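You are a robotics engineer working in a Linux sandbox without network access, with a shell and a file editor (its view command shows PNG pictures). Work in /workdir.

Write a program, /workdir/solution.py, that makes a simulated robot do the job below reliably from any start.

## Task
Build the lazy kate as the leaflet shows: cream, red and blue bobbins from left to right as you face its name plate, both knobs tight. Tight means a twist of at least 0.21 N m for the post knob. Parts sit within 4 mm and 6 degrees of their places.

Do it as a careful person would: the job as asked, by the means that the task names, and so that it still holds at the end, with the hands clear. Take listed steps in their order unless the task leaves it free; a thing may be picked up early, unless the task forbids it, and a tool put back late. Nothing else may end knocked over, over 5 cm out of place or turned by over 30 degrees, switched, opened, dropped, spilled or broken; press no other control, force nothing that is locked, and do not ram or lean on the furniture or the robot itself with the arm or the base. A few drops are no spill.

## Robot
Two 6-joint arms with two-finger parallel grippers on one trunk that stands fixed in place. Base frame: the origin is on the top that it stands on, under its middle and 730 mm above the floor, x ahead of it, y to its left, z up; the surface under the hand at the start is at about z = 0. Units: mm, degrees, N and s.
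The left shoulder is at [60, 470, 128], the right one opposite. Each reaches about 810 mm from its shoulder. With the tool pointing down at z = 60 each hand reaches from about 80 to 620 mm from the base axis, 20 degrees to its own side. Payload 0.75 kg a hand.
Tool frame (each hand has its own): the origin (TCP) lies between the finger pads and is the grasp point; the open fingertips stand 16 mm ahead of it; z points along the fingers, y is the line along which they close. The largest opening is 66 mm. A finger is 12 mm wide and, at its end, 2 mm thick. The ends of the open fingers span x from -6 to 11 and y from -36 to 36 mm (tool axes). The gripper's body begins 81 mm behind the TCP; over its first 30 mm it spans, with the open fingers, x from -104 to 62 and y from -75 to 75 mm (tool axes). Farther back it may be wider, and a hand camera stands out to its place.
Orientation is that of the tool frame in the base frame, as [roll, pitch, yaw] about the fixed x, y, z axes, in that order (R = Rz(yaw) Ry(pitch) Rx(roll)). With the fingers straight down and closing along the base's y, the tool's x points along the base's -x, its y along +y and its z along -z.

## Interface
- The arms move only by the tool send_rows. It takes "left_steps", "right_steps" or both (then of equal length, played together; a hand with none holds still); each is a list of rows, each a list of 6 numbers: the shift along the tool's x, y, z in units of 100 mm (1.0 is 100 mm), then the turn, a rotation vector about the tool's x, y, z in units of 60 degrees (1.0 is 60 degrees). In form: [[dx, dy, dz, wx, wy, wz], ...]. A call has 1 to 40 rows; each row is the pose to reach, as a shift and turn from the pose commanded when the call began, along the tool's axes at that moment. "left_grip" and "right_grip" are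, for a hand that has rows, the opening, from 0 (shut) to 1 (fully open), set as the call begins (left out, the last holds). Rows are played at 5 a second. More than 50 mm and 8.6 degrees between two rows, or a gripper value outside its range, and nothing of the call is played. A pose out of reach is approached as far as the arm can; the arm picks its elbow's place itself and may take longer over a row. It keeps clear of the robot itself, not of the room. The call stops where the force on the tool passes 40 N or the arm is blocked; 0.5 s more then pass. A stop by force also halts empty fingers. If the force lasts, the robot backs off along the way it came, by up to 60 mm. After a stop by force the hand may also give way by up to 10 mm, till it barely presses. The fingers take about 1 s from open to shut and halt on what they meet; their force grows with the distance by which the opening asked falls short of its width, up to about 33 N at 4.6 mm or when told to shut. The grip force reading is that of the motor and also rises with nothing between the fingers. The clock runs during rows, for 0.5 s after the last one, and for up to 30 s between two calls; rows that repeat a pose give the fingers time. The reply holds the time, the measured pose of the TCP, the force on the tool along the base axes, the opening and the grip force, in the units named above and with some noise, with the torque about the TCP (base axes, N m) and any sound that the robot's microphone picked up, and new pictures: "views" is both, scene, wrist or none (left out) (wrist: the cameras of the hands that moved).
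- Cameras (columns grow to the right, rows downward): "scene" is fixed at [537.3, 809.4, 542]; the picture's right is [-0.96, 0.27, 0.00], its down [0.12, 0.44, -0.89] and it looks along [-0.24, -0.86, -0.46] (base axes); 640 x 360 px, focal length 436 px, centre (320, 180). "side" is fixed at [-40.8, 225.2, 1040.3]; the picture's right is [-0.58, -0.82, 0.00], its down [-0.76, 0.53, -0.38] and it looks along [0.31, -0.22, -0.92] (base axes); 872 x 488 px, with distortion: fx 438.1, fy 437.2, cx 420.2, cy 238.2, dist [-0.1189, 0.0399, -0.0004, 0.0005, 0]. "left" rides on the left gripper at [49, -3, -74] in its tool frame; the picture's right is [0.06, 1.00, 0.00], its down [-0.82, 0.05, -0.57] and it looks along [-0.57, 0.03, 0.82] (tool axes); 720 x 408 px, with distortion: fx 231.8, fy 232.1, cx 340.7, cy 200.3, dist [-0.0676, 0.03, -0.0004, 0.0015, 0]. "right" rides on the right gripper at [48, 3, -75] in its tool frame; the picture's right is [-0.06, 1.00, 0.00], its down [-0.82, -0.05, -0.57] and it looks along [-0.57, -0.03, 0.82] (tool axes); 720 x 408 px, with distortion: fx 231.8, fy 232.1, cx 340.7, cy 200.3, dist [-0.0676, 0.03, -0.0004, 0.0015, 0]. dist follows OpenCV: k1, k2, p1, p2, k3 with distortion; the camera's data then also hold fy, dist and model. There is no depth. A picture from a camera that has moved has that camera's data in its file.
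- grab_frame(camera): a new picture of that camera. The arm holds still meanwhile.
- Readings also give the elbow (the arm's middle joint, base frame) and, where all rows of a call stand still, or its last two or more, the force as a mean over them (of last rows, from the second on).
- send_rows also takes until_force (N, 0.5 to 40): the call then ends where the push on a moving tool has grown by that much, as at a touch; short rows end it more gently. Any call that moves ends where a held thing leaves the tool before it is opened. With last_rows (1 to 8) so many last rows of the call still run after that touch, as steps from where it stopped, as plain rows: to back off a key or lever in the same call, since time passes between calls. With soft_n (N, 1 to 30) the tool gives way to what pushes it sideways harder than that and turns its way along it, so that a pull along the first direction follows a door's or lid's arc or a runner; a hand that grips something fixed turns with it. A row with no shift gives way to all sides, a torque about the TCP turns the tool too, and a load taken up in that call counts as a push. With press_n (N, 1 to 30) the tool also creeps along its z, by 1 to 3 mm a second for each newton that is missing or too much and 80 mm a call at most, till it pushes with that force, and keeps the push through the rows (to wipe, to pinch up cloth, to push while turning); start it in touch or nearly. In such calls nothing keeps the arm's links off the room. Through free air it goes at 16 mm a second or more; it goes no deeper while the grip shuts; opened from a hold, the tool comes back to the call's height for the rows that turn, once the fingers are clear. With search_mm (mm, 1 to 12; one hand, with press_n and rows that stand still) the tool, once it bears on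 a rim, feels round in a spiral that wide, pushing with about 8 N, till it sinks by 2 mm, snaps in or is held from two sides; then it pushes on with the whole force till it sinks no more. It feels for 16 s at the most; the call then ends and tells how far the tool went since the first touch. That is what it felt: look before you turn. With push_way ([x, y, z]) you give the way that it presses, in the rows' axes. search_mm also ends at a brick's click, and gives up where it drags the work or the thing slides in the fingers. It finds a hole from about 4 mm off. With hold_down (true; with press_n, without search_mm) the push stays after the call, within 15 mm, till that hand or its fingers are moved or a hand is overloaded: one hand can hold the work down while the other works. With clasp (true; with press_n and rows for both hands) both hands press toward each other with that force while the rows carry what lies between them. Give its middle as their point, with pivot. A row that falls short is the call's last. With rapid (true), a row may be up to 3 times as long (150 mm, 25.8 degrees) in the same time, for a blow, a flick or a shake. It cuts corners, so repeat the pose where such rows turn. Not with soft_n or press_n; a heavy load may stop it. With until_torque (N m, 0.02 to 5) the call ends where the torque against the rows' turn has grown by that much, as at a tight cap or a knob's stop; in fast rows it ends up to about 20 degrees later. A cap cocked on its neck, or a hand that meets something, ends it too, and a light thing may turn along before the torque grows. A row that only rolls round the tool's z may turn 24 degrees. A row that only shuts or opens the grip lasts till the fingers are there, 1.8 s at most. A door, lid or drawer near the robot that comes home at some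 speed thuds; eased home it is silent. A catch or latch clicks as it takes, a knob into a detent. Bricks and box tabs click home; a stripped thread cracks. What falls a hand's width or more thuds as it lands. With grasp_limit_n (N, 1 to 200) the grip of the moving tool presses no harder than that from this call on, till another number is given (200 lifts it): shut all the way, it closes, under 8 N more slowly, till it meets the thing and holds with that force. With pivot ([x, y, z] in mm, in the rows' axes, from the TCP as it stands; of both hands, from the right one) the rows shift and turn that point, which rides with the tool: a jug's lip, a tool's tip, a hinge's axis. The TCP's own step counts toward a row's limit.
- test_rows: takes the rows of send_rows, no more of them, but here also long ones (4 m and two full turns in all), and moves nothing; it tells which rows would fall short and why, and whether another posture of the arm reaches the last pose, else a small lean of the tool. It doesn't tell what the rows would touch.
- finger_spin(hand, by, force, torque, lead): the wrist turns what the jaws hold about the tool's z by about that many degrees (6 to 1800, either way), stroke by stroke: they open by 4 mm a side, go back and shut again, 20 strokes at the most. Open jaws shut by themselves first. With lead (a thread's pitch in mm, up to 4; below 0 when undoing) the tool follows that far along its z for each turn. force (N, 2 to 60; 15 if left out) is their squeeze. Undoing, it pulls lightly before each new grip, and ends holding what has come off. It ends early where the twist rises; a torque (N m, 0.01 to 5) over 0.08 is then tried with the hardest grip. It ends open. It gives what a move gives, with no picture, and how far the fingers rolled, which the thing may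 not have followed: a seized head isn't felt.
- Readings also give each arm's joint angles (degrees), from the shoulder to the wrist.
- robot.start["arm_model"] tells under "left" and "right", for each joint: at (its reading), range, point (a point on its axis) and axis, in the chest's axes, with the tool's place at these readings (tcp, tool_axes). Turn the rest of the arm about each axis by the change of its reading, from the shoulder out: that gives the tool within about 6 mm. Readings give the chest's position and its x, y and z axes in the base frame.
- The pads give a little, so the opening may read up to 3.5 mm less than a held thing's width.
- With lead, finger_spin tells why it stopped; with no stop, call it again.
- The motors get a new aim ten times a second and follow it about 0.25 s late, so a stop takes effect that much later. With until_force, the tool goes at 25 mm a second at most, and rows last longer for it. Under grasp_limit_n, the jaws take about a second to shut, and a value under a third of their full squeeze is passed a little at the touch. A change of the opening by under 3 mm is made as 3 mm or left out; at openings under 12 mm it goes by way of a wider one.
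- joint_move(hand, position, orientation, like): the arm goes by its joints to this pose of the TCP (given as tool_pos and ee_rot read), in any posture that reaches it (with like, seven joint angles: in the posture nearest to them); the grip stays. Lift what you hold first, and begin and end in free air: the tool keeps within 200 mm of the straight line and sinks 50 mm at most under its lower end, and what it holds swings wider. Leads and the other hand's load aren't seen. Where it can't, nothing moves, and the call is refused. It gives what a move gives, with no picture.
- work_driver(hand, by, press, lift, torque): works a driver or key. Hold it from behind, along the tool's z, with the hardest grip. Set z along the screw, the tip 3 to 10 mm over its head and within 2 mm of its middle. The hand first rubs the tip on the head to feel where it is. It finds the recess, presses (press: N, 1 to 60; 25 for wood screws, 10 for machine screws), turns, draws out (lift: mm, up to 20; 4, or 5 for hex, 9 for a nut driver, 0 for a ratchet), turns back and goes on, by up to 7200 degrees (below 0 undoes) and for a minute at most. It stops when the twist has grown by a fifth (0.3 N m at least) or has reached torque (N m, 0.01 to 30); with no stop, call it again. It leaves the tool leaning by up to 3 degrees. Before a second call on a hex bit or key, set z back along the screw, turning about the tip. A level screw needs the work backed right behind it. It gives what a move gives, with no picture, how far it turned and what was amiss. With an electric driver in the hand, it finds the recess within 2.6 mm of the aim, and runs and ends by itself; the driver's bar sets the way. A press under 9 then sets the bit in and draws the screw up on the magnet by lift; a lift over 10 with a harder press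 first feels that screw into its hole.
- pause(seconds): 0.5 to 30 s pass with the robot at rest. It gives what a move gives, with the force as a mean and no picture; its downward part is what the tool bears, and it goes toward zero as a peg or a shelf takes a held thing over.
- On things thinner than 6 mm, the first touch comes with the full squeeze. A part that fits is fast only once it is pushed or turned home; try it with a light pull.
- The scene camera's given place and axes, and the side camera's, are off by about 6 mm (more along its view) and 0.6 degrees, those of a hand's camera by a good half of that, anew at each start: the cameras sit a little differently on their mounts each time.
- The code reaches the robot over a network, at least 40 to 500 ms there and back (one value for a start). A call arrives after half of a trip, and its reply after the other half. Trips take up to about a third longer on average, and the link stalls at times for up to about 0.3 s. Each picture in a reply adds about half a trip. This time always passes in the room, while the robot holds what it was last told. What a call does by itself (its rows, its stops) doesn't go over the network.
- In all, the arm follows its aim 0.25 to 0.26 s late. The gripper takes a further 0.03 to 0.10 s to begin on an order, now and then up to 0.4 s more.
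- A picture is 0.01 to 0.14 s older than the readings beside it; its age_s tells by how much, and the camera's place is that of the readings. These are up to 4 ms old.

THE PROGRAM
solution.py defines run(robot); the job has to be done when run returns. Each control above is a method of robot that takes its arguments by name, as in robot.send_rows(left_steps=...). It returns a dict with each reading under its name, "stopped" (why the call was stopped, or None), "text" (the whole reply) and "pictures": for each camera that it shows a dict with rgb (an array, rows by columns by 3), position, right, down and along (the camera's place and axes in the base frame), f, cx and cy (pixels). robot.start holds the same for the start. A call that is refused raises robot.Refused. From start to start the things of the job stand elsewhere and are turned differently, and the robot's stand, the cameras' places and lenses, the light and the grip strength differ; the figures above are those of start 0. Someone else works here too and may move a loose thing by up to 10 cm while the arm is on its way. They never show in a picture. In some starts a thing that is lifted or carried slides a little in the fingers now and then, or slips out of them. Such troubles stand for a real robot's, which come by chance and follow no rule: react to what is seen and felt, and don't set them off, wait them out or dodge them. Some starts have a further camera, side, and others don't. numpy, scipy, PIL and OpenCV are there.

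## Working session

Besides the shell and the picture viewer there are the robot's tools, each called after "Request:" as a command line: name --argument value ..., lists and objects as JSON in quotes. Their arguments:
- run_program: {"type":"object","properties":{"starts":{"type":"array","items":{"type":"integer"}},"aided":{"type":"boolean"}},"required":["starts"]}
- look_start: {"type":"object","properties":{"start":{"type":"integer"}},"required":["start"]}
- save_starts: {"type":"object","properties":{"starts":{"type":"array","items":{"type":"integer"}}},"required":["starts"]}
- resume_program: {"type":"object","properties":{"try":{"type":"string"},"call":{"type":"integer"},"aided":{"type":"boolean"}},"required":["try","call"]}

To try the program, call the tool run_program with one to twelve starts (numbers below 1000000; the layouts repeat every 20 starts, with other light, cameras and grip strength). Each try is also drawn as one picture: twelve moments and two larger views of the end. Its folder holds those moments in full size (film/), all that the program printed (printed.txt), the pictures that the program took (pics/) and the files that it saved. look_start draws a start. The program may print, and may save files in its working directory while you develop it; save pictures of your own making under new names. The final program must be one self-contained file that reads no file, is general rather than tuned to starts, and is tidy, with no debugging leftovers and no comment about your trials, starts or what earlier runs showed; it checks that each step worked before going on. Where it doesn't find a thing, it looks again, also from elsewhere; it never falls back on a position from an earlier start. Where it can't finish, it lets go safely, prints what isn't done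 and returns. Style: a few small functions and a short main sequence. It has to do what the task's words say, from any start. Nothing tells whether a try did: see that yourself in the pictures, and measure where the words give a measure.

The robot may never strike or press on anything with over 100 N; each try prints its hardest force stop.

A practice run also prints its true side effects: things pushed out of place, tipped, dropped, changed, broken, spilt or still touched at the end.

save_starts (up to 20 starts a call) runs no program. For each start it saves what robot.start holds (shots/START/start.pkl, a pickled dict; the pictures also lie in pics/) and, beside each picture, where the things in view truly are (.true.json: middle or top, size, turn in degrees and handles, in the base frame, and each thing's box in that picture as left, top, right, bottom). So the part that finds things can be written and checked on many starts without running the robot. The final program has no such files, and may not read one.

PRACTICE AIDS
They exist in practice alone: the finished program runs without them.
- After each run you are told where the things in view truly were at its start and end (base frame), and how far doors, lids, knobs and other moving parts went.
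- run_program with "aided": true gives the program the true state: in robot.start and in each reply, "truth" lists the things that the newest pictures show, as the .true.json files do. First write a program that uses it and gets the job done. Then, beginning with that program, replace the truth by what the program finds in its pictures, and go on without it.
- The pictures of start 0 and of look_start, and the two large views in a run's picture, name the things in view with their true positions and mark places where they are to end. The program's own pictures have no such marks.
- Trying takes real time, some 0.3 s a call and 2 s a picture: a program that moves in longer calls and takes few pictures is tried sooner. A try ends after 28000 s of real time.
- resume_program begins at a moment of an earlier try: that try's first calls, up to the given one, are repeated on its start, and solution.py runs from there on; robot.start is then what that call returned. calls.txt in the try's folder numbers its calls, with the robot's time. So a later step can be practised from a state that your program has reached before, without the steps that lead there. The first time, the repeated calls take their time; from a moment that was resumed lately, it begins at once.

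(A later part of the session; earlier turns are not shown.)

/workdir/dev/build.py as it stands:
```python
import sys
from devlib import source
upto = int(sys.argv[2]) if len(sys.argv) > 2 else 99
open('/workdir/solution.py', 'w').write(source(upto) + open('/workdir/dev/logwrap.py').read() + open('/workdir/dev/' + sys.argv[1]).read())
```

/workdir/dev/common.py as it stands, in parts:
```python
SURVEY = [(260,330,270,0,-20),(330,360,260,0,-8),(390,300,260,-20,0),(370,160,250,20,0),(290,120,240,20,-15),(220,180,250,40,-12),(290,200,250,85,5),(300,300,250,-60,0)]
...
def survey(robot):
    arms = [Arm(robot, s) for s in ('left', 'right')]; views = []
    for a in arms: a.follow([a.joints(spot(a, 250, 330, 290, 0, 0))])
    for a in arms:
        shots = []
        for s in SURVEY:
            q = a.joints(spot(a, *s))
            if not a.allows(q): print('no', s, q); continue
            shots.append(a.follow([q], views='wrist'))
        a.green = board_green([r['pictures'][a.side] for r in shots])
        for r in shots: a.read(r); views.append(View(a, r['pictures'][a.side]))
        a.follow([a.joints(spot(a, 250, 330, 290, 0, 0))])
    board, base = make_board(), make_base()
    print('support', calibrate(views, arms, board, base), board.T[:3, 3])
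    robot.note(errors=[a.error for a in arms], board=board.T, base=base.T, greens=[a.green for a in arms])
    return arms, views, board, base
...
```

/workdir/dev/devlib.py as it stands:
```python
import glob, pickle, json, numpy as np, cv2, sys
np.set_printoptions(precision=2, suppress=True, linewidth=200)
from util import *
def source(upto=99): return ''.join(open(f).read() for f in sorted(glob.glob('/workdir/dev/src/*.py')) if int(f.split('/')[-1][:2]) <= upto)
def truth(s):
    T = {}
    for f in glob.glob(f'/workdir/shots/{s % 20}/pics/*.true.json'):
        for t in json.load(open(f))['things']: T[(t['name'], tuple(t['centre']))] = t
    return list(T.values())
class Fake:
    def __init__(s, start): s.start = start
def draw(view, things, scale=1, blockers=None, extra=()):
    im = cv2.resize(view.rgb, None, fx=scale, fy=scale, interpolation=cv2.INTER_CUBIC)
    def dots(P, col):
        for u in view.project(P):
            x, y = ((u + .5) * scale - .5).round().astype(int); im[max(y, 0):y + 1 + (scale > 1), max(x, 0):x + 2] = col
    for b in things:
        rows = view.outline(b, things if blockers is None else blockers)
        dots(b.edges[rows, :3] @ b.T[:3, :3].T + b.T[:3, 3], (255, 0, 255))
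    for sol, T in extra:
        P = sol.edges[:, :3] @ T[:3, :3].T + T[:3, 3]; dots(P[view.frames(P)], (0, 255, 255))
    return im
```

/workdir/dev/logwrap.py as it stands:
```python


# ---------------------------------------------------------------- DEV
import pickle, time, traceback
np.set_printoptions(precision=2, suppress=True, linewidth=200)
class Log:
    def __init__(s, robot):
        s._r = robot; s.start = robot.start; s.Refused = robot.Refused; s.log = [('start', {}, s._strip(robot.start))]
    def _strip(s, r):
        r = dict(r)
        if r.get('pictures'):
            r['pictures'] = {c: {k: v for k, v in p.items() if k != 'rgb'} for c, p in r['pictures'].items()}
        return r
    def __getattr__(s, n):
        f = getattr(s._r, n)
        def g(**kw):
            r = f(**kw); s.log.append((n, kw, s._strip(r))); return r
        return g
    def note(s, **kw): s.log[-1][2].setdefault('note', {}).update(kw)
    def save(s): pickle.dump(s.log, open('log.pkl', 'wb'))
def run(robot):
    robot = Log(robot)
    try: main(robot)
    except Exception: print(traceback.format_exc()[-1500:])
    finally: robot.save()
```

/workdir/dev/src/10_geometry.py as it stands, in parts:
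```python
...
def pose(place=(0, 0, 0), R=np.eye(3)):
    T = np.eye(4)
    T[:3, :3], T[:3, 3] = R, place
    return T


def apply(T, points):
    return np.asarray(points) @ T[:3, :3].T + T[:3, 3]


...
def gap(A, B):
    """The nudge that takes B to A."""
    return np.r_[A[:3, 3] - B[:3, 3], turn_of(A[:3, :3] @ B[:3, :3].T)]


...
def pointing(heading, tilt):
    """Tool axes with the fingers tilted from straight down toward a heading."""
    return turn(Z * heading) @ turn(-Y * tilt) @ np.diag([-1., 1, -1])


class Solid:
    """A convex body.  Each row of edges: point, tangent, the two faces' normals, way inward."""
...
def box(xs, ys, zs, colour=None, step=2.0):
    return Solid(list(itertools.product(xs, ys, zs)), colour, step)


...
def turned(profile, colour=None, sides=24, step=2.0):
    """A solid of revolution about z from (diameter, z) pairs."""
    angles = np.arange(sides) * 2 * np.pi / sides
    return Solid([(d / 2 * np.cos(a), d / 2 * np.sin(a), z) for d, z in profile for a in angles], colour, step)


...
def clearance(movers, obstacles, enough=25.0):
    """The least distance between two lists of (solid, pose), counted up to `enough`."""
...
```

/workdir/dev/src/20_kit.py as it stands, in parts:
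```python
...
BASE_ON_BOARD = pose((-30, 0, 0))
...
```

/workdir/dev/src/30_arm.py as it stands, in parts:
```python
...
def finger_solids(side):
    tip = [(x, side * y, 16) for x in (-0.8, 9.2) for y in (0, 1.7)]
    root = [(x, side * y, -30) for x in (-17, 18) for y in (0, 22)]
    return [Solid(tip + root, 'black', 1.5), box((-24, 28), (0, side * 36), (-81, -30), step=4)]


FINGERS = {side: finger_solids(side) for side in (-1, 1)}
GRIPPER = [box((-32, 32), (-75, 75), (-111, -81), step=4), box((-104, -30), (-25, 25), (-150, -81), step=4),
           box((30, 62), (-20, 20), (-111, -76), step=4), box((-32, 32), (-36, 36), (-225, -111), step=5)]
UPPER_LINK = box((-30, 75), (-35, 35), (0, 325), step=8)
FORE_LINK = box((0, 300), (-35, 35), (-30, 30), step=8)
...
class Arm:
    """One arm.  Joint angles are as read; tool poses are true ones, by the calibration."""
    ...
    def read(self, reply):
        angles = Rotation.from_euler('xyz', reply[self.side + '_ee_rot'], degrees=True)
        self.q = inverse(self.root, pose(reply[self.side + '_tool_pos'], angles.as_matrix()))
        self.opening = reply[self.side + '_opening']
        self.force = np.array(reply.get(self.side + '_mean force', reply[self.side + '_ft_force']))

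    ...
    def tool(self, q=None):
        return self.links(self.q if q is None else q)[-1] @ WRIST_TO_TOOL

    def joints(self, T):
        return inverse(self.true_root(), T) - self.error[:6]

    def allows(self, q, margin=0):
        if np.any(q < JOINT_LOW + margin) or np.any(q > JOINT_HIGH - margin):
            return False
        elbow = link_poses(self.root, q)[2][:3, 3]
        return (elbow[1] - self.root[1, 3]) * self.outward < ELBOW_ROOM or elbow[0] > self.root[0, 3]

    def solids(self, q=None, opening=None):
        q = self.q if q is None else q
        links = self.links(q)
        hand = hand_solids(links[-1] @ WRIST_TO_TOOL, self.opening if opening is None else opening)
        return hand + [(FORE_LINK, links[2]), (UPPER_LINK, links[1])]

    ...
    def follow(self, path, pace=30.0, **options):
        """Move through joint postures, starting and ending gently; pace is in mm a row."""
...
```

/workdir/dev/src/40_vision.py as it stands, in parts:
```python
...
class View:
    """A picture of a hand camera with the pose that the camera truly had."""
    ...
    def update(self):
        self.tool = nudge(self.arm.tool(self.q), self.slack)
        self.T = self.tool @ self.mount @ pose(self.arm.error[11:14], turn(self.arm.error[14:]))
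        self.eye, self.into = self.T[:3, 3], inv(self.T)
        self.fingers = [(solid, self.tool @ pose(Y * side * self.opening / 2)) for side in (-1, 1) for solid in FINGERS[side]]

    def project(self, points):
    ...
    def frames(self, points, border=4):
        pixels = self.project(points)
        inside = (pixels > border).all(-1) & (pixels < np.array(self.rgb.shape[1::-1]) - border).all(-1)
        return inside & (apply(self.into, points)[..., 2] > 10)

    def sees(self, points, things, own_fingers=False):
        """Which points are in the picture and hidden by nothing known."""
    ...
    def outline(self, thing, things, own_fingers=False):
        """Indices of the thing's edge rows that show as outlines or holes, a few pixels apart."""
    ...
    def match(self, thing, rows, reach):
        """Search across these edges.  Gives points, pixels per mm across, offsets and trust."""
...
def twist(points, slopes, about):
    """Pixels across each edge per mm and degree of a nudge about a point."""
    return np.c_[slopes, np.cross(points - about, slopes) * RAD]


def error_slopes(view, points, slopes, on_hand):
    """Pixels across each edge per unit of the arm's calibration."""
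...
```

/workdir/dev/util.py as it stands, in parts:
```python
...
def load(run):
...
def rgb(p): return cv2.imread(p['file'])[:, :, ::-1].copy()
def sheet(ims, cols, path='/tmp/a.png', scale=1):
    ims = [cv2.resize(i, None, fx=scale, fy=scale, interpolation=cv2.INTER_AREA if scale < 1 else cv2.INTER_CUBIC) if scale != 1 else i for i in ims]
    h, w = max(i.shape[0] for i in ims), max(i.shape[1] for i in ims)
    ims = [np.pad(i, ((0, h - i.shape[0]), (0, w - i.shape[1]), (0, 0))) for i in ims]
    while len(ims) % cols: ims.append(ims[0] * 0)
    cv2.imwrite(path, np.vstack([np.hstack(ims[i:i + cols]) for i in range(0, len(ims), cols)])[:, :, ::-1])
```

View /tmp/a.png

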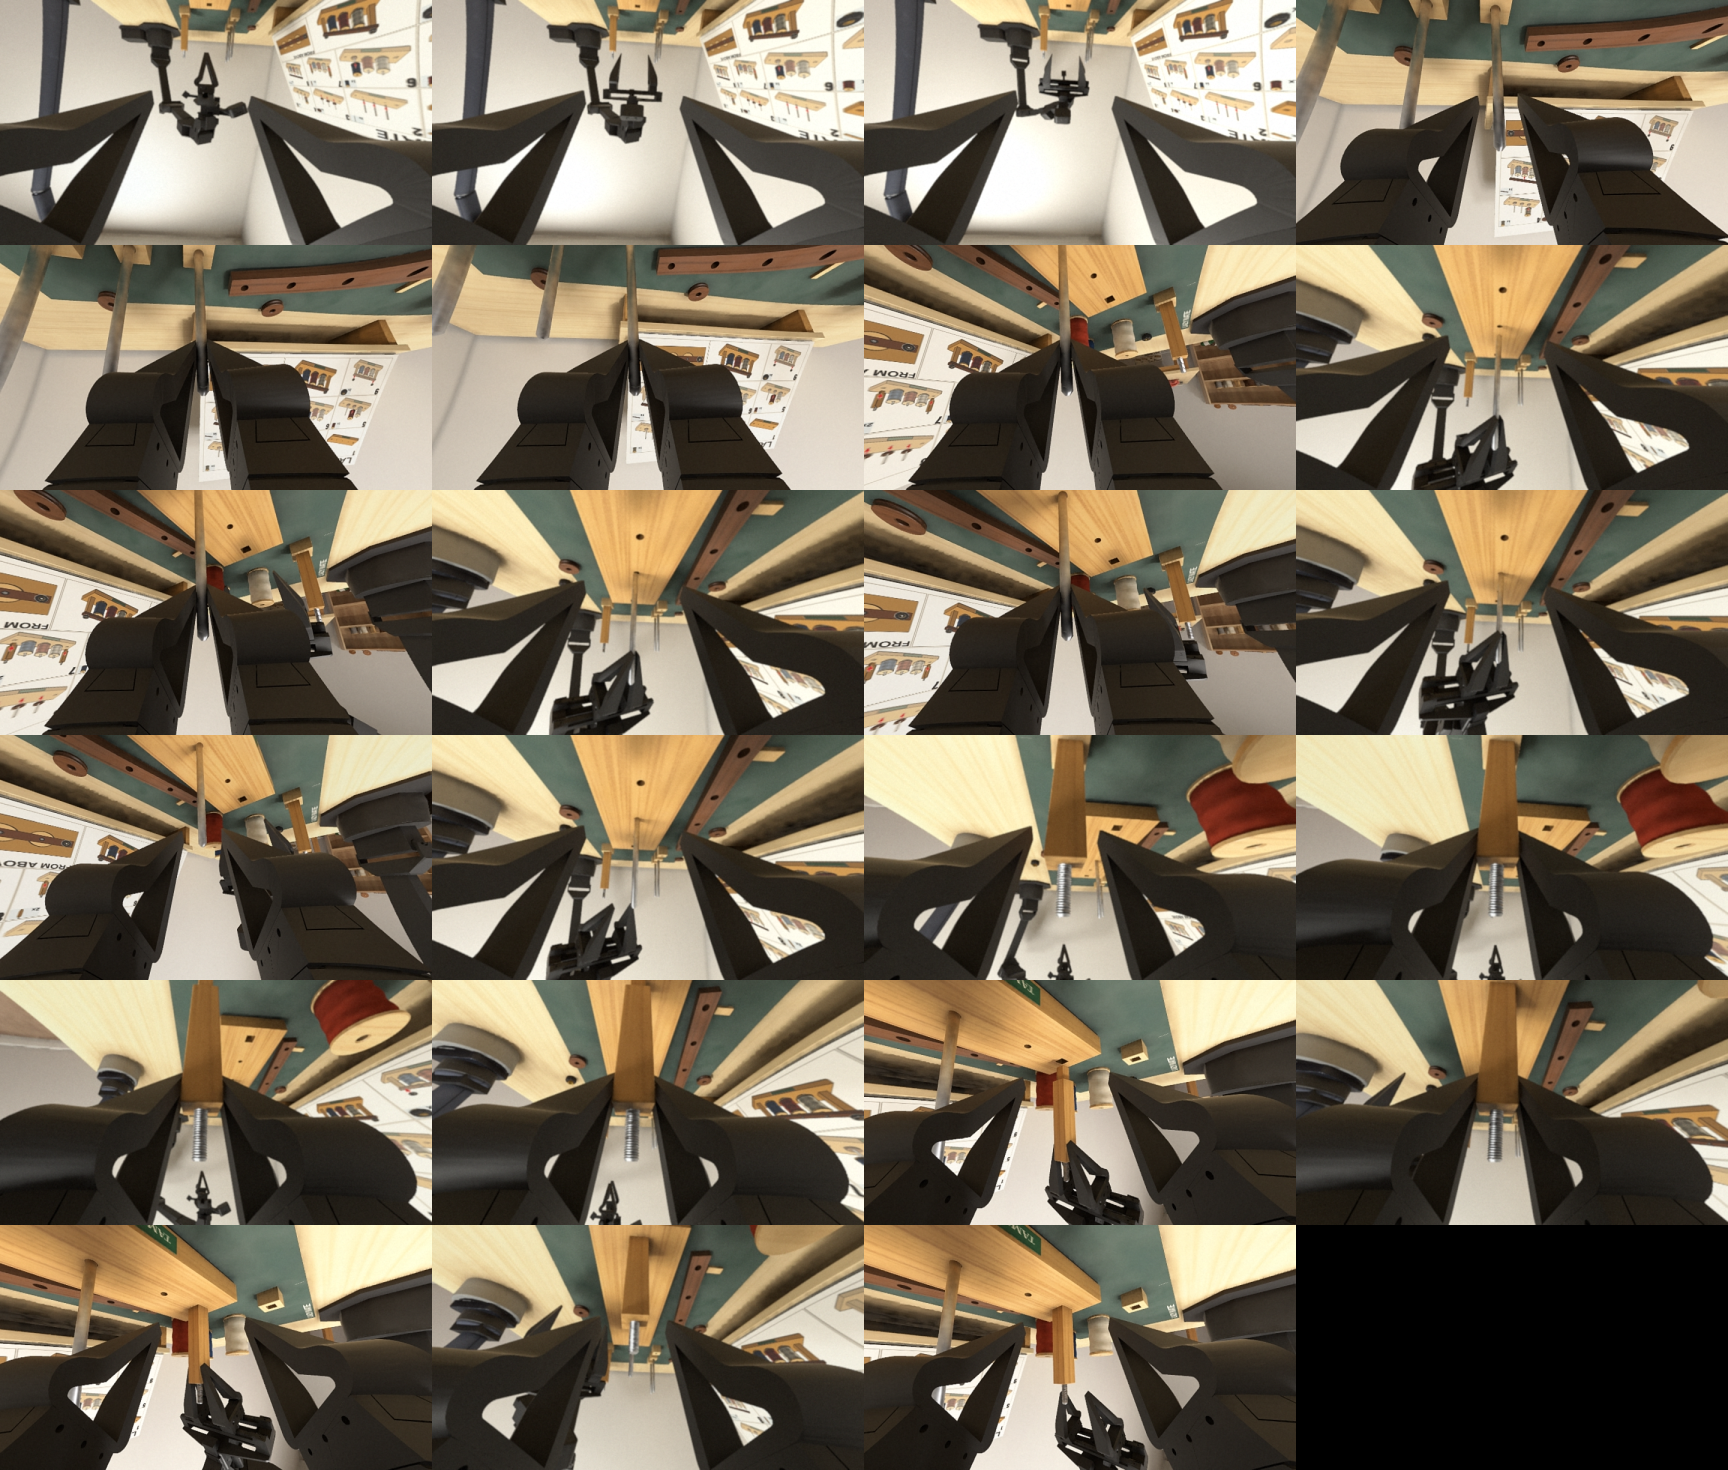

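```bash
cd /workdir/dev; cat > t4.py <<'EOF'
from devlib import *
exec(source(40))
for run in ('006_start13','006_start2'):
    L = load(run); robot = Fake(L[0][2]); a = Arm(robot, 'left'); rows = []
    for n, kw, r in L[24:62]:
        a.read(r); rows.append(np.r_[r['left_tool_pos'], r['left_ee_rot'], a.q, r['left_joint angles'], r['left_elbow']])
    rows = np.array(rows); print(rows.std(0)); print(rows.mean(0))
    M = []
    for n, kw, r in L[1:]:
        p = (r.get('pictures') or {}).get('left')
        if p:
            a.read(r); a.green = np.zeros(3); v = View(a, dict(p, rgb=np.zeros((8, 8, 3), np.uint8))); M.append(v.mount)
    print(np.std([gap(m, M[0]) for m in M], 0), M[0][:3, 3]); print(p)
print(L[30][2])
EOF
python3 t4.py
```

```text
[0.1  0.13 0.08 0.   0.   0.   0.04 0.01 0.02 0.   0.02 0.04 0.02 0.   0.   0.   0.05 0.   0.   0.31 0.   0.12]
[ 249.01  332.82  288.93 -179.9     0.3  -180.    -36.05  -22.89  101.2     0.1   101.39  -36.03   36.    -22.8     0.    101.1    -0.07  101.4    36.     10.25  506.    428.14]Traceback (most recent call last):
  File "/workdir/dev/t4.py", line 12, in <module>
    a.read(r); a.green = np.zeros(3); v = View(a, dict(p, rgb=np.zeros((8, 8, 3), np.uint8))); M.append(v.mount)
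    ~~~~~~^^^
  File "<string>", line 267, in read
KeyError: 'left_ee_rot'
```

```bash
cd /workdir/dev; sed -i "s/        if p:/        if p and 'left_ee_rot' in r:/" t4.py; cat >> t4.py <<'EOF'
print([ (n, list(r.keys()), r['text']) for n, kw, r in L if n == 'grab_frame'][0])
a = Arm(robot, 'right')
for n, kw, r in L[28:40]:
    a.read(r); print(a.q, r['right_joint angles'], r['right_ee_rot'])
EOF
python3 t4.py
```

```text
[0.1  0.13 0.08 0.   0.   0.   0.04 0.01 0.02 0.   0.02 0.04 0.02 0.   0.   0.   0.05 0.   0.   0.31 0.   0.12]
[ 249.01  332.82  288.93 -179.9     0.3  -180.    -36.05  -22.89  101.2     0.1   101.39  -36.03   36.    -22.8     0.    101.1    -0.07  101.4    36.     10.25  506.    428.14]
[0.28 0.34 0.22 0.04 0.04 0.04] [ 47.68  -2.69 -75.43]
None
[ 0.12  0.11  0.21  0.03  0.03 97.08  0.02  0.04  0.02  0.02  0.04  0.02  0.    0.05  0.    0.04  0.    0.    0.02  0.19  0.02  0.03]
[ 248.02  332.45  289.89  179.89    0.09 -151.58  -36.35  -22.73  100.88    0.15  101.84  -36.32   36.3   -22.66    0.    100.78   -0.1   101.9    36.2    10.93  506.    427.91]
[0.3  0.22 0.21 0.04 0.04 0.03] [ 48.01  -2.36 -75.49]
None
{'stopped': None, 'text': "time: 75.8\nleft_tool_pos: [248.1, 332.3, 289.7]\nleft_ee_rot: [179.9, 0.1, -180.0]\nleft_ft_force: [0.4, 0.2, -0.4]\nleft_wrist_torque: [-0.01, 0.03, 0.03]\nleft_opening: 66.0\nleft_finger_force: 0.1\nleft_joint angles: [36.3, -22.6, 0.0, 100.8, -0.1, 101.9, 36.2]\nleft_elbow: [10.9, 506.0, 427.9]\nright_tool_pos: [302.6, 21.3, 199.7]\nright_ee_rot: [-177.1, 40.3, -121.7]\nright_ft_force: [-0.1, 2.4, -1.2]\nright_wrist_torque: [-0.06, -0.04, -0.01]\nright_opening: 66.0\nright_finger_force: 0.0\nright_joint angles: [66.7, 13.2, 0.0, 87.4, -12.9, 40.6, 16.3]\nright_elbow: [110.0, -353.9, 407.1]\nright joints allow a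 turn about the tool's z of: [160.0, -190.0]\nchest position: [0.0, 0.2, 128.1]\nchest axes: [[1.0, 0.0, 0.0], [0.0, 1.0, 0.0], [0.0, 0.0, 1.0]]", 'time': 75.8, 'left_tool_pos': [248.1, 332.3, 289.7], 'left_ee_rot': [179.9, 0.1, -180.0], 'left_ft_force': [0.4, 0.2, -0.4], 'left_wrist_torque': [-0.01, 0.03, 0.03], 'left_opening': 66.0, 'left_finger_force': 0.1, 'left_joint angles': [36.3, -22.6, 0.0, 100.8, -0.1, 101.9, 36.2], 'left_elbow': [10.9, 506.0, 427.9], 'right_tool_pos': [302.6, 21.3, 199.7], 'right_ee_rot': [-177.1, 40.3, -121.7], 'right_ft_force': [-0.1, 2.4, -1.2], 'right_wrist_torque': [-0.06, -0.04, -0.01], 'right_opening': 66.0, 'right_finger_force': 0.0, 'right_joint angles': [66.7, 13.2, 0.0, 87.4, -12.9, 40.6, 16.3], 'right_elbow': [110.0, -353.9, 407.1], "right joints allow a turn about the tool's z of": [160.0, -190.0], 'chest position': [0.0, 0.2, 128.1], 'chest axes': [[1.0, 0.0, 0.0], [0.0, 1.0, 0.0], [0.0, 0.0, 1.0]], 'pictures': {}, 'note': {'goal': array([ 66.64,  13.1 ,  87.46, -12.63,  40.58,  16.44]), 'aim': array([ 66.71,  11.98,  87.18, -12.47,  40.31,  16.28])}}
('grab_frame', ['stopped', 'text', 'taken', 'pictures', 'note'], 'taken')
[ 66.49  13.13  87.48 -12.66  40.61  16.3 ] [66.5, 13.3, 0.0, 87.3, -12.6, 40.7, 16.2] [-177.3, 40.1, -122.1]
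[ 66.7   13.07  87.58 -12.82  40.61  16.67] [66.7, 13.2, 0.0, 87.4, -12.8, 40.7, 16.7] [-177.4, 40.1, -122.2]
[ 66.74  13.01  87.58 -12.89  40.48  16.37] [66.7, 13.2, 0.0, 87.4, -12.9, 40.6, 16.3] [-177.1, 40.3, -121.7]
[ 66.74  13.05  87.48 -12.55  40.6   16.71] [66.7, 13.1, 0.0, 87.3, -12.5, 40.7, 16.6] [-177.8, 40.2, -122.5]
[ 66.41  13.9   86.57 -12.28  40.59  16.17] [66.4, 14.0, 0.0, 86.4, -12.3, 40.7, 16.1] [-177.7, 40.2, -122.4]
[ 66.43  13.95  86.46 -12.56  39.96  16.04] [66.4, 14.1, 0.0, 86.3, -12.6, 40.0, 16.0] [-177.4, 40.9, -121.9]
[ 66.5   14.06  86.88 -12.63  40.48  16.18] [66.5, 14.2, 0.0, 86.6, -12.6, 40.7, 16.1] [-177.2, 39.9, -121.9]
[ 66.51  14.11  86.56 -12.31  40.81  16.2 ] [66.5, 14.2, 0.0, 86.4, -12.4, 41.0, 16.2] [-177.6, 39.8, -122.3]
[ 67.36  13.19  87.69 -13.89  40.51  17.95] [67.4, 13.3, 0.0, 87.5, -13.8, 40.7, 17.9] [-177.1, 40.2, -122.1]
[ 66.77  12.79  88.16 -12.17  40.07  16.2 ] [66.8, 12.9, 0.0, 87.9, -12.3, 40.3, 16.3] [-177.9, 40.2, -122.1]
[ 67.23  12.78  88.03 -13.64  40.85  17.79] [67.2, 12.9, 0.0, 87.9, -13.6, 40.9, 17.7] [-177.2, 39.9, -122.3]
[ 67.05  12.77  87.84 -12.89  40.35  16.69] [67.1, 12.9, 0.0, 87.7, -12.9, 40.5, 16.7] [-177.4, 40.4, -121.8]
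```

```bash
cd /workdir/dev; cat >> devlib.py <<'EOF'
def replay_views(run, G):
    """All views of a dev run, with the calibration noted in it; each has .call and .other (the other arm's q, opening)."""
    L = load(run); robot = Fake(L[0][2]); arms = [G['Arm'](robot, s) for s in ('left', 'right')]
    nt = [r['note'] for n, kw, r in L if 'errors' in r.get('note', {})][0]
    for a, e, g in zip(arms, nt['errors'], nt['greens']): a.error, a.green = e, g
    board, base = G['make_board'](), G['make_base'](); board.T, base.T = nt['board'], nt['base']
    V = {}
    for i, (n, kw, r) in enumerate(L):
        if 'left_ee_rot' in r:
            for a in arms: a.read(r)
        for a, b in (arms, arms[::-1]):
            p = (r.get('pictures') or {}).get(a.side)
            if p and 'file' in p:
                v = G['View'](a, dict(p, rgb=rgb(p))); v.call = i; v.other = (b, b.q, b.opening); V[i] = v
    return L, arms, board, base, V
def crop(v, im, P, w, h, scale):
    c = ((v.project(np.array(P, float)) + .5) * scale).astype(int); x = int(np.clip(c[0] - w // 2, 0, im.shape[1] - w)); y = int(np.clip(c[1] - h // 2, 0, im.shape[0] - h))
    return im[y:y + h, x:x + w]
EOF
cat > t5.py <<'EOF'
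from devlib import *
exec(source(40))
L, arms, board, base, V = replay_views('006_start13', globals())
ims = []
for i in (66, 68, 145, 155):
    v = V[i]; b, q, o = v.other
    v.rgb = (255 * (v.rgb / 255) ** 0.55).astype(np.uint8)
    S = b.solids(q, o)
    im = cv2.resize(v.rgb, None, fx=4, fy=4, interpolation=cv2.INTER_CUBIC)
    for sol, T in S:
        P = apply(T, sol.edges[:, :3])
        for u in v.project(P[v.frames(P)]): cv2.circle(im, tuple(((u + .5) * 4).astype(int)), 1, (255, 0, 0), -1)
    ims.append(crop(v, im, apply(b.tool(q), (0, 0, -90)), 800, 760, 4))
sheet(ims, 2)
EOF
python3 t5.py
```

```text
(no output)
```

View /tmp/a.png

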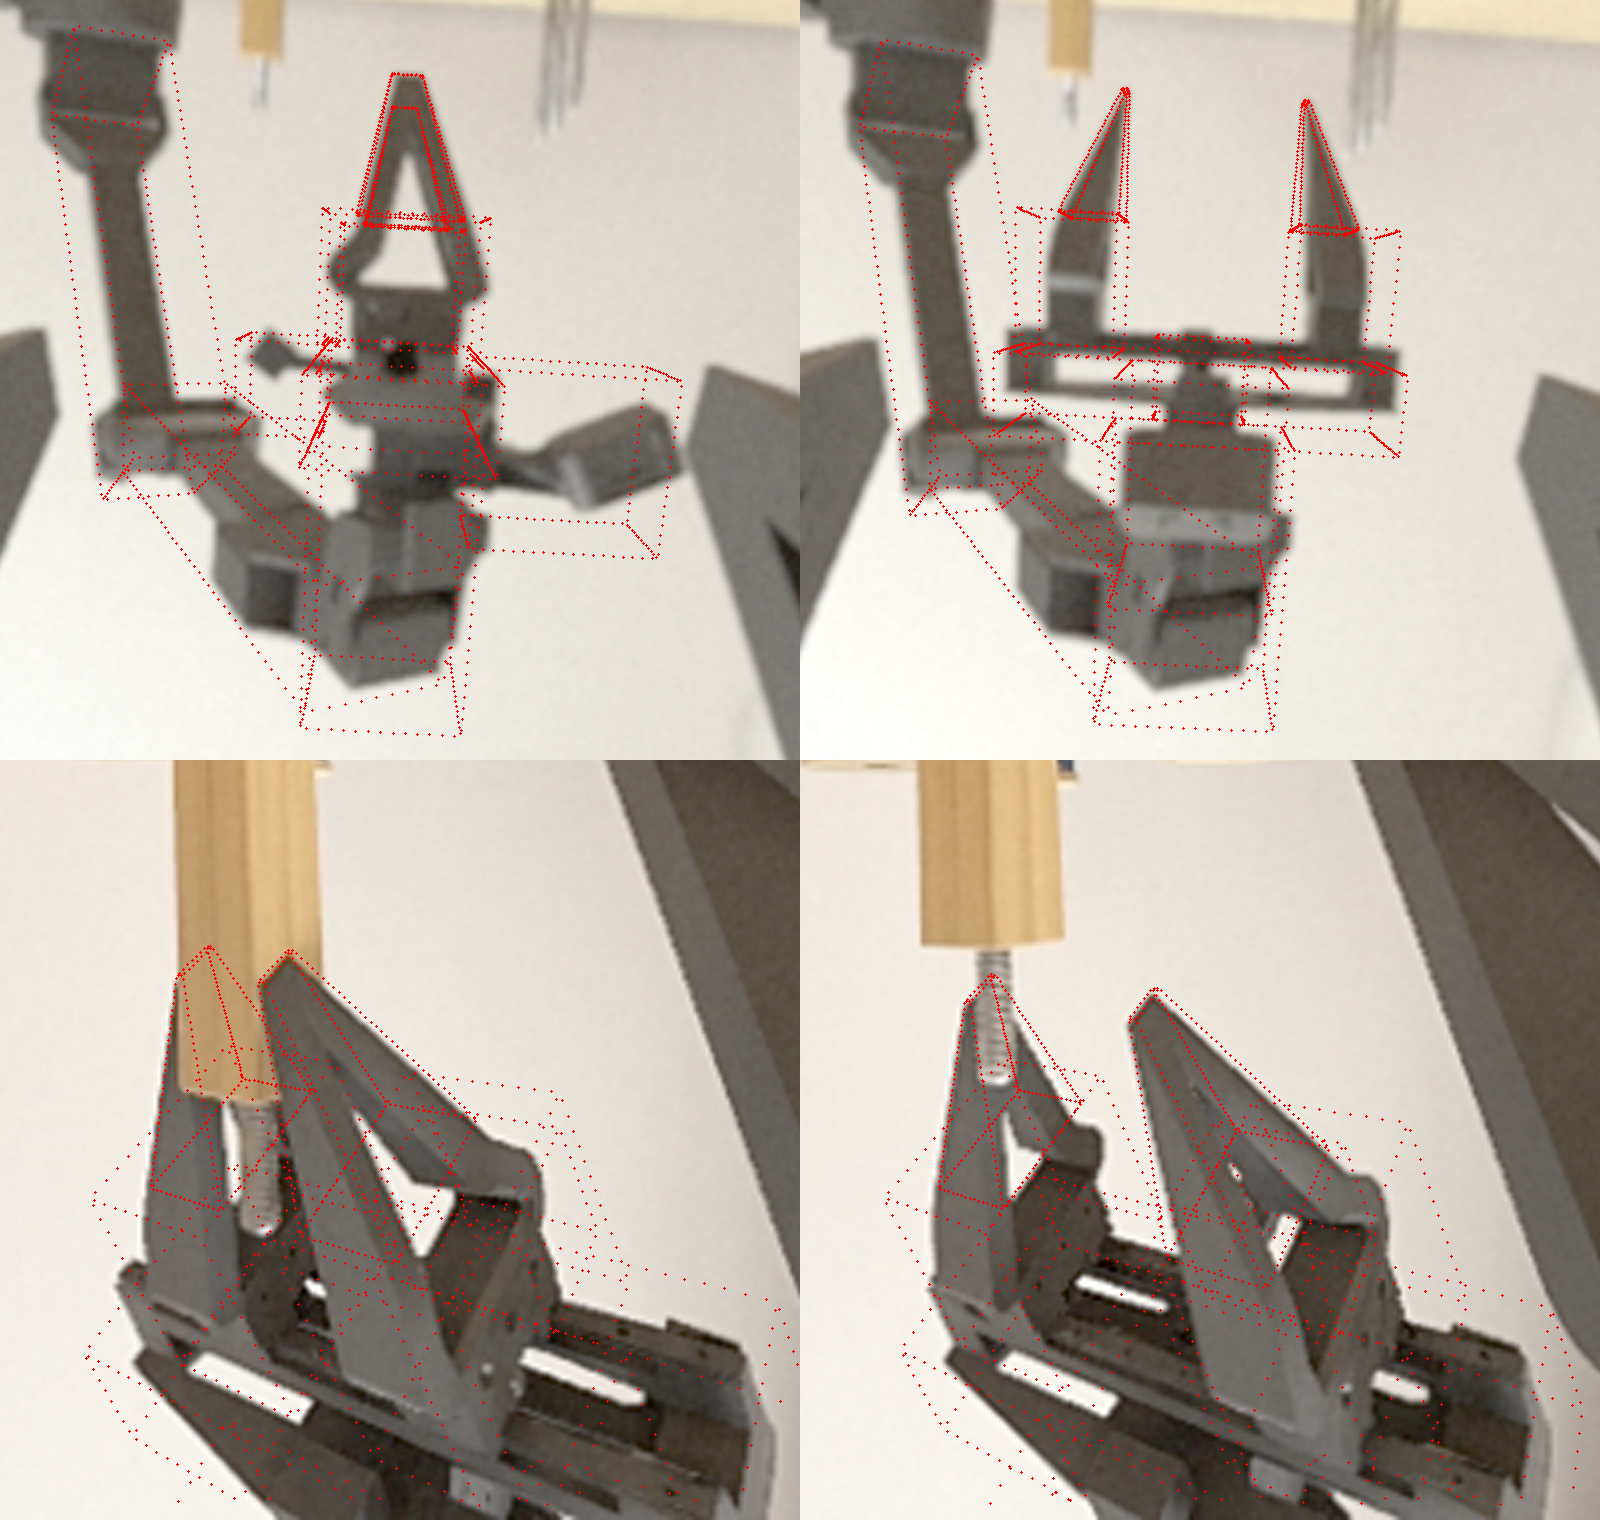

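```bash
cd /workdir/dev; python3 - <<'EOF'
import re
s = open('src/30_arm.py').read()
s = s.replace("box((-24, 28), (0, side * 36), (-81, -30), step=4)]", "box((-25, 28), (0, side * 25), (-81, -30), step=4)]")
a = s.index('GRIPPER = ['); b = s.index('UPPER_LINK =')
s = s[:a] + '''GRIPPER = [box((-28, 28), (-74, 74), (-105, -80), step=4), box((-104, -30), (-23, 23), (-138, -92), step=4),
           box((28, 62), (-14, 14), (-93, -71), step=4), box((-32, 32), (-40, 40), (-225, -105), step=5)]
''' + s[b:]
open('src/30_arm.py', 'w').write(s)
EOF
cat > t6.py <<'EOF'
from devlib import *
exec(source(40))
L, arms, board, base, V = replay_views('006_start13', globals())
print(sorted(V))
S = [Solid([(x, y, z) for y in (-210, 210) for x, z in ((190, 80), (382, 345), (383, 344))]), box((180, 300), (-200, 200), (0, 80))]
ims = []
for i in (sorted(V)[14], 111, 99, 145):
    v = V[i]
    im = cv2.resize(v.rgb, None, fx=2, fy=2, interpolation=cv2.INTER_CUBIC)
    for sol, c in zip(S, ((255, 0, 0), (0, 0, 255))):
        P = apply(board.T, sol.edges[:, :3])
        for u in v.project(P[v.frames(P)]): cv2.circle(im, tuple(((u + .5) * 2).astype(int)), 1, c, -1)
    ims.append(im[:450])
sheet(ims, 1)
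EOF
python3 t6.py
```

```text
[0, 3, 4, 5, 6, 7, 8, 9, 11, 13, 14, 15, 16, 17, 18, 19, 21, 66, 68, 70, 99, 100, 101, 109, 111, 117, 118, 123, 124, 126, 127, 137, 138, 139, 143, 145, 151, 152, 154, 155]
```

View /tmp/a.png

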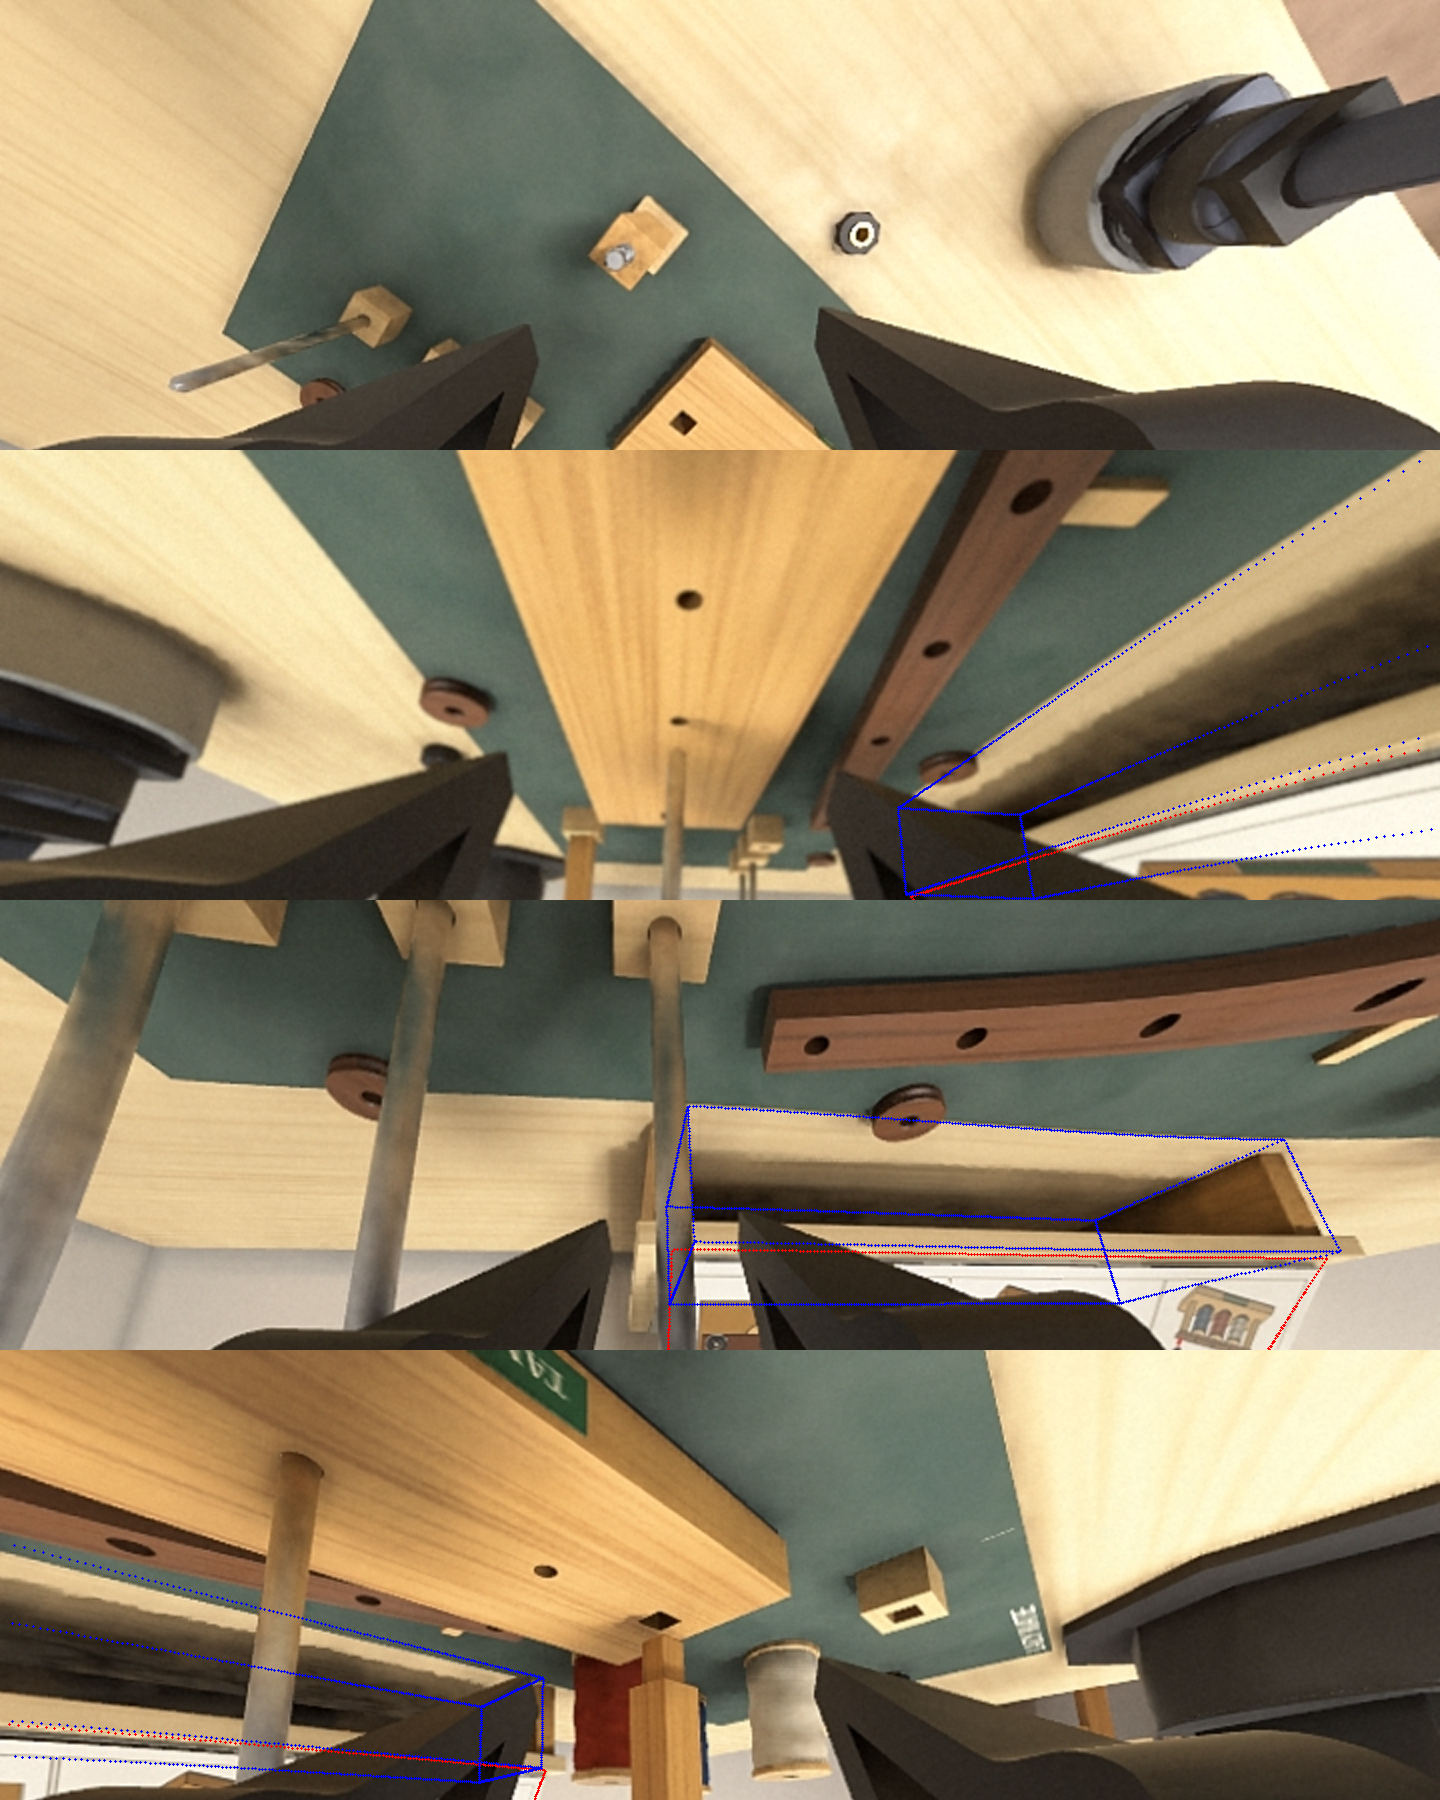

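```bash
cd /workdir/dev
cat > t7.py <<'EOF'
from devlib import *
exec(source(40))
L, arms, board, base, V = replay_views('006_start13', globals())
a = arms[0]; a.error = np.zeros(17); v = V[3]; a.read(L[3][2])
board.T = pose((335, 20, 0)); base.T = board.T @ BASE_ON_BOARD
easel = [(Solid([(x, y, z) for y in (-330, 300) for x, z in ((510, 0), (510, 88), (705, 355), (760, 355), (760, 0))]), np.eye(4)), (turned([(130, 0), (130, 900)], step=10), np.eye(4))]
def spot(x, y, z, h, t): return pose((x, y, z), pointing(-h, t))
cells = np.array([(x, y, 20) for x in range(90, 531, 30) for y in range(-30, 600, 30) if np.hypot(x - 60, y - 470) > 120])
def info(s):
    q = a.joints(spot(*s))
    if not a.allows(q, 8): return None
    if clearance(a.solids(q, 66), easel, 40) < 30: return None
    if min(apply(T, S.corners)[:, 2].min() for S, T in a.solids(q, 66)[:-1]) < 205: return None
    v.q = q; v.opening = 66; v.update(); H = np.zeros((20, 20))
    for th in (board, base):
        rows = v.outline(th, [board, base])
        if not len(rows): continue
        P, sl, _, _ = v.match(th, rows, 2)
        A = np.c_[error_slopes(v, P, sl, False), twist(P, sl, board.T[:3, 3])[:, [0, 1, 5]], -twist(P, sl, v.tool[:3, 3])]
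        H = (H if H.shape[0] == 26 else 0) + A.T @ A * 0.5
    if H.shape[0] != 26: return None
    H[20:, 20:] += np.diag(1 / View.SLACK_SPREAD ** 2)
    H = H[:20, :20] - H[:20, 20:] @ np.linalg.solve(H[20:, 20:], H[20:, :20])
    d = norm(cells - v.eye, axis=1)
    return H, v.sees(cells, []) * np.clip((560 - d) / 200, 0, 1), q
rng = np.random.default_rng(0); C = {}
while len(C) < 900:
    s = (int(rng.integers(20, 44)) * 10, int(rng.integers(8, 48)) * 10, int(rng.integers(23, 29)) * 10, int(rng.integers(-9, 11)) * 10, int(rng.integers(-5, 7)) * 5)
    i = info(s)
    if i: C[s] = i
H0 = np.diag(1 / np.r_[Arm.ERROR_SPREAD, 3, 3, 0.3] ** 2)
def val(S):
    cov = sum(C[s][1] for s in S)
    return 0.5 * np.linalg.slogdet(H0 + sum(C[s][0] for s in S))[1] + 25 * np.mean(1 - np.exp(-cov / 1.3))
exec(open('common.py').read().split('\n')[0])
for s in SURVEY:
    i = info(s)
    if i: C[s] = i
print(val([s for s in SURVEY if s in C]), sum(s in C for s in SURVEY))
S = list(C)[:7]
for it in range(3):
    for k in range(7): S[k] = max(C, key=lambda s: val(S[:k] + [s] + S[k + 1:]))
print(val(S), S)
for s in S: print(s, C[s][2])
cov = sum(C[s][1] for s in S); print(np.percentile(cov, [0, 5, 25, 50]), cells[cov < 1].tolist())
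print(np.sqrt(np.diag(inv(H0 + sum(C[s][0] for s in S)))))
print(np.sqrt(np.diag(inv(H0 + sum(C[s][0] for s in SURVEY if s in C)))))
EOF
python3 t7.py
```

```text
47.707401494966774 6
60.113280634102125 [(430, 390, 230, 100, -25), (240, 110, 240, -90, -20), (230, 450, 240, 90, 15), (220, 130, 230, 90, -10), (230, 130, 270, -50, -25), (320, 200, 230, 10, 30), (220, 440, 250, -60, -25)]
(430, 390, 230, 100, -25) [-24.65   5.99  85.76  24.22  94.53  75.95]
(240, 110, 240, -90, -20) [ -58.33   -3.3    93.95  -10.86   72.44 -146.59]
(230, 450, 240, 90, 15) [ 10.6  -35.64 120.66 -14.87  97.54  98.97]
(220, 130, 230, 90, -10) [-66.88   9.27  78.41   3.99 101.5   23.6 ]
(230, 130, 270, -50, -25) [ -50.84   -0.8    86.58  -24.53   89.28 -101.6 ]
(320, 200, 230, 10, 30) [-57.39 -11.04 106.99  24.01  64.76 -54.03]
(220, 440, 250, -60, -25) [ 12.06 -29.03 116.84 -19.32 108.52 -51.48]
[0.   1.65 2.32 2.93] [[90, 270, 20], [150, 570, 20]]
[0.29 0.11 0.12 0.04 0.09 0.5  3.44 3.07 0.84 0.07 0.08 0.51 0.37 0.56 0.04 0.29 0.41 2.82 2.81 0.28]
[0.32 0.34 0.6  0.13 0.58 0.52 3.5  3.13 2.82 0.2  0.19 0.71 1.2  1.69 0.08 0.29 0.41 2.82 2.82 0.28]
```

```bash
cd /workdir/dev; cat > e2.py <<'EOF'
SURVEY = [(220,440,255,-60,-25),(230,130,270,-50,-25),(240,110,250,-90,-20),(320,200,245,10,30),(380,170,250,20,-5),(220,130,245,90,-10),(430,390,245,100,-25),(230,450,250,90,15)]
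def spot(arm, x, y, z, h, t): return pose((x, y * arm.outward, z), pointing(-h * arm.outward, t))
def main(robot):
    arms = [Arm(robot, s) for s in ('left', 'right')]
    for a in arms: a.follow([a.joints(spot(a, 230, 400, 290, 0, 0))])
    for a in arms:
        for s in SURVEY:
            q = a.joints(spot(a, *s))
            r = a.follow([q], views='wrist')
            if r['stopped']: print(r['stopped'])
        a.follow([a.joints(spot(a, 230, 400, 290, 0, 0))])
EOF
cat > /tmp/c.py <<'EOF'
import sys; sys.path.insert(0,'/workdir/dev')
from devlib import *
exec(source(40)); exec(open('/workdir/dev/e2.py').read())
L = load('004_start2'); robot = Fake(L[0][2]); a = Arm(robot,'left')
easel = [(Solid([(x, y, z) for y in (-330, 300) for x, z in ((510, 0), (510, 88), (705, 355), (760, 355), (760, 0))]), np.eye(4)), (turned([(130, 0), (130, 900)], step=10), np.eye(4))]
Q = [a.q] + [a.joints(spot(a,*s)) for s in [(230,400,290,0,0)] + SURVEY + [(230,400,290,0,0)]]
for p, q in zip(Q, Q[1:]):
    path = np.linspace(p, q, 12)
    print(q, a.allows(q), min(apply(T, S.corners)[:, 2].min() for k in path for S, T in a.solids(k, 66)[:-1]), min(clearance(a.solids(k, 66), easel, 60) for k in path))
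EOF
python3 /tmp/c.py; python3 build.py e2.py 40
```

```text
[-22.44 -31.7  107.26  -0.   104.44 -22.44] True 214.97090825550964 60
[ 11.98 -28.98 115.85 -19.45 109.37 -51.89] True 240.16098079802111 60
[ -50.86   -0.75   86.52  -24.52   89.28 -101.62] True 240.16098079802111 60
[ -58.34   -3.23   91.96  -10.75   74.32 -146.97] True 234.69130195276495 60
[-57.41 -11.21 104.28  23.5   67.4  -52.78] True 212.63903883677534 60
[-42.31  20.45  57.88  -1.98 106.29 -22.79] True 226.54359353944906 60
[-66.89   9.54  75.18   4.04 104.47  23.81] True 229.10415740967113 60
[-24.68   6.02  82.86  24.33  97.17  77.1 ] True 224.4236899683275 60
[ 10.49 -35.42 118.62 -14.94  99.28  98.39] True 230.16098079802111 60
[-22.44 -31.7  107.26  -0.   104.44 -22.44] True 232.1640515644317 60
```

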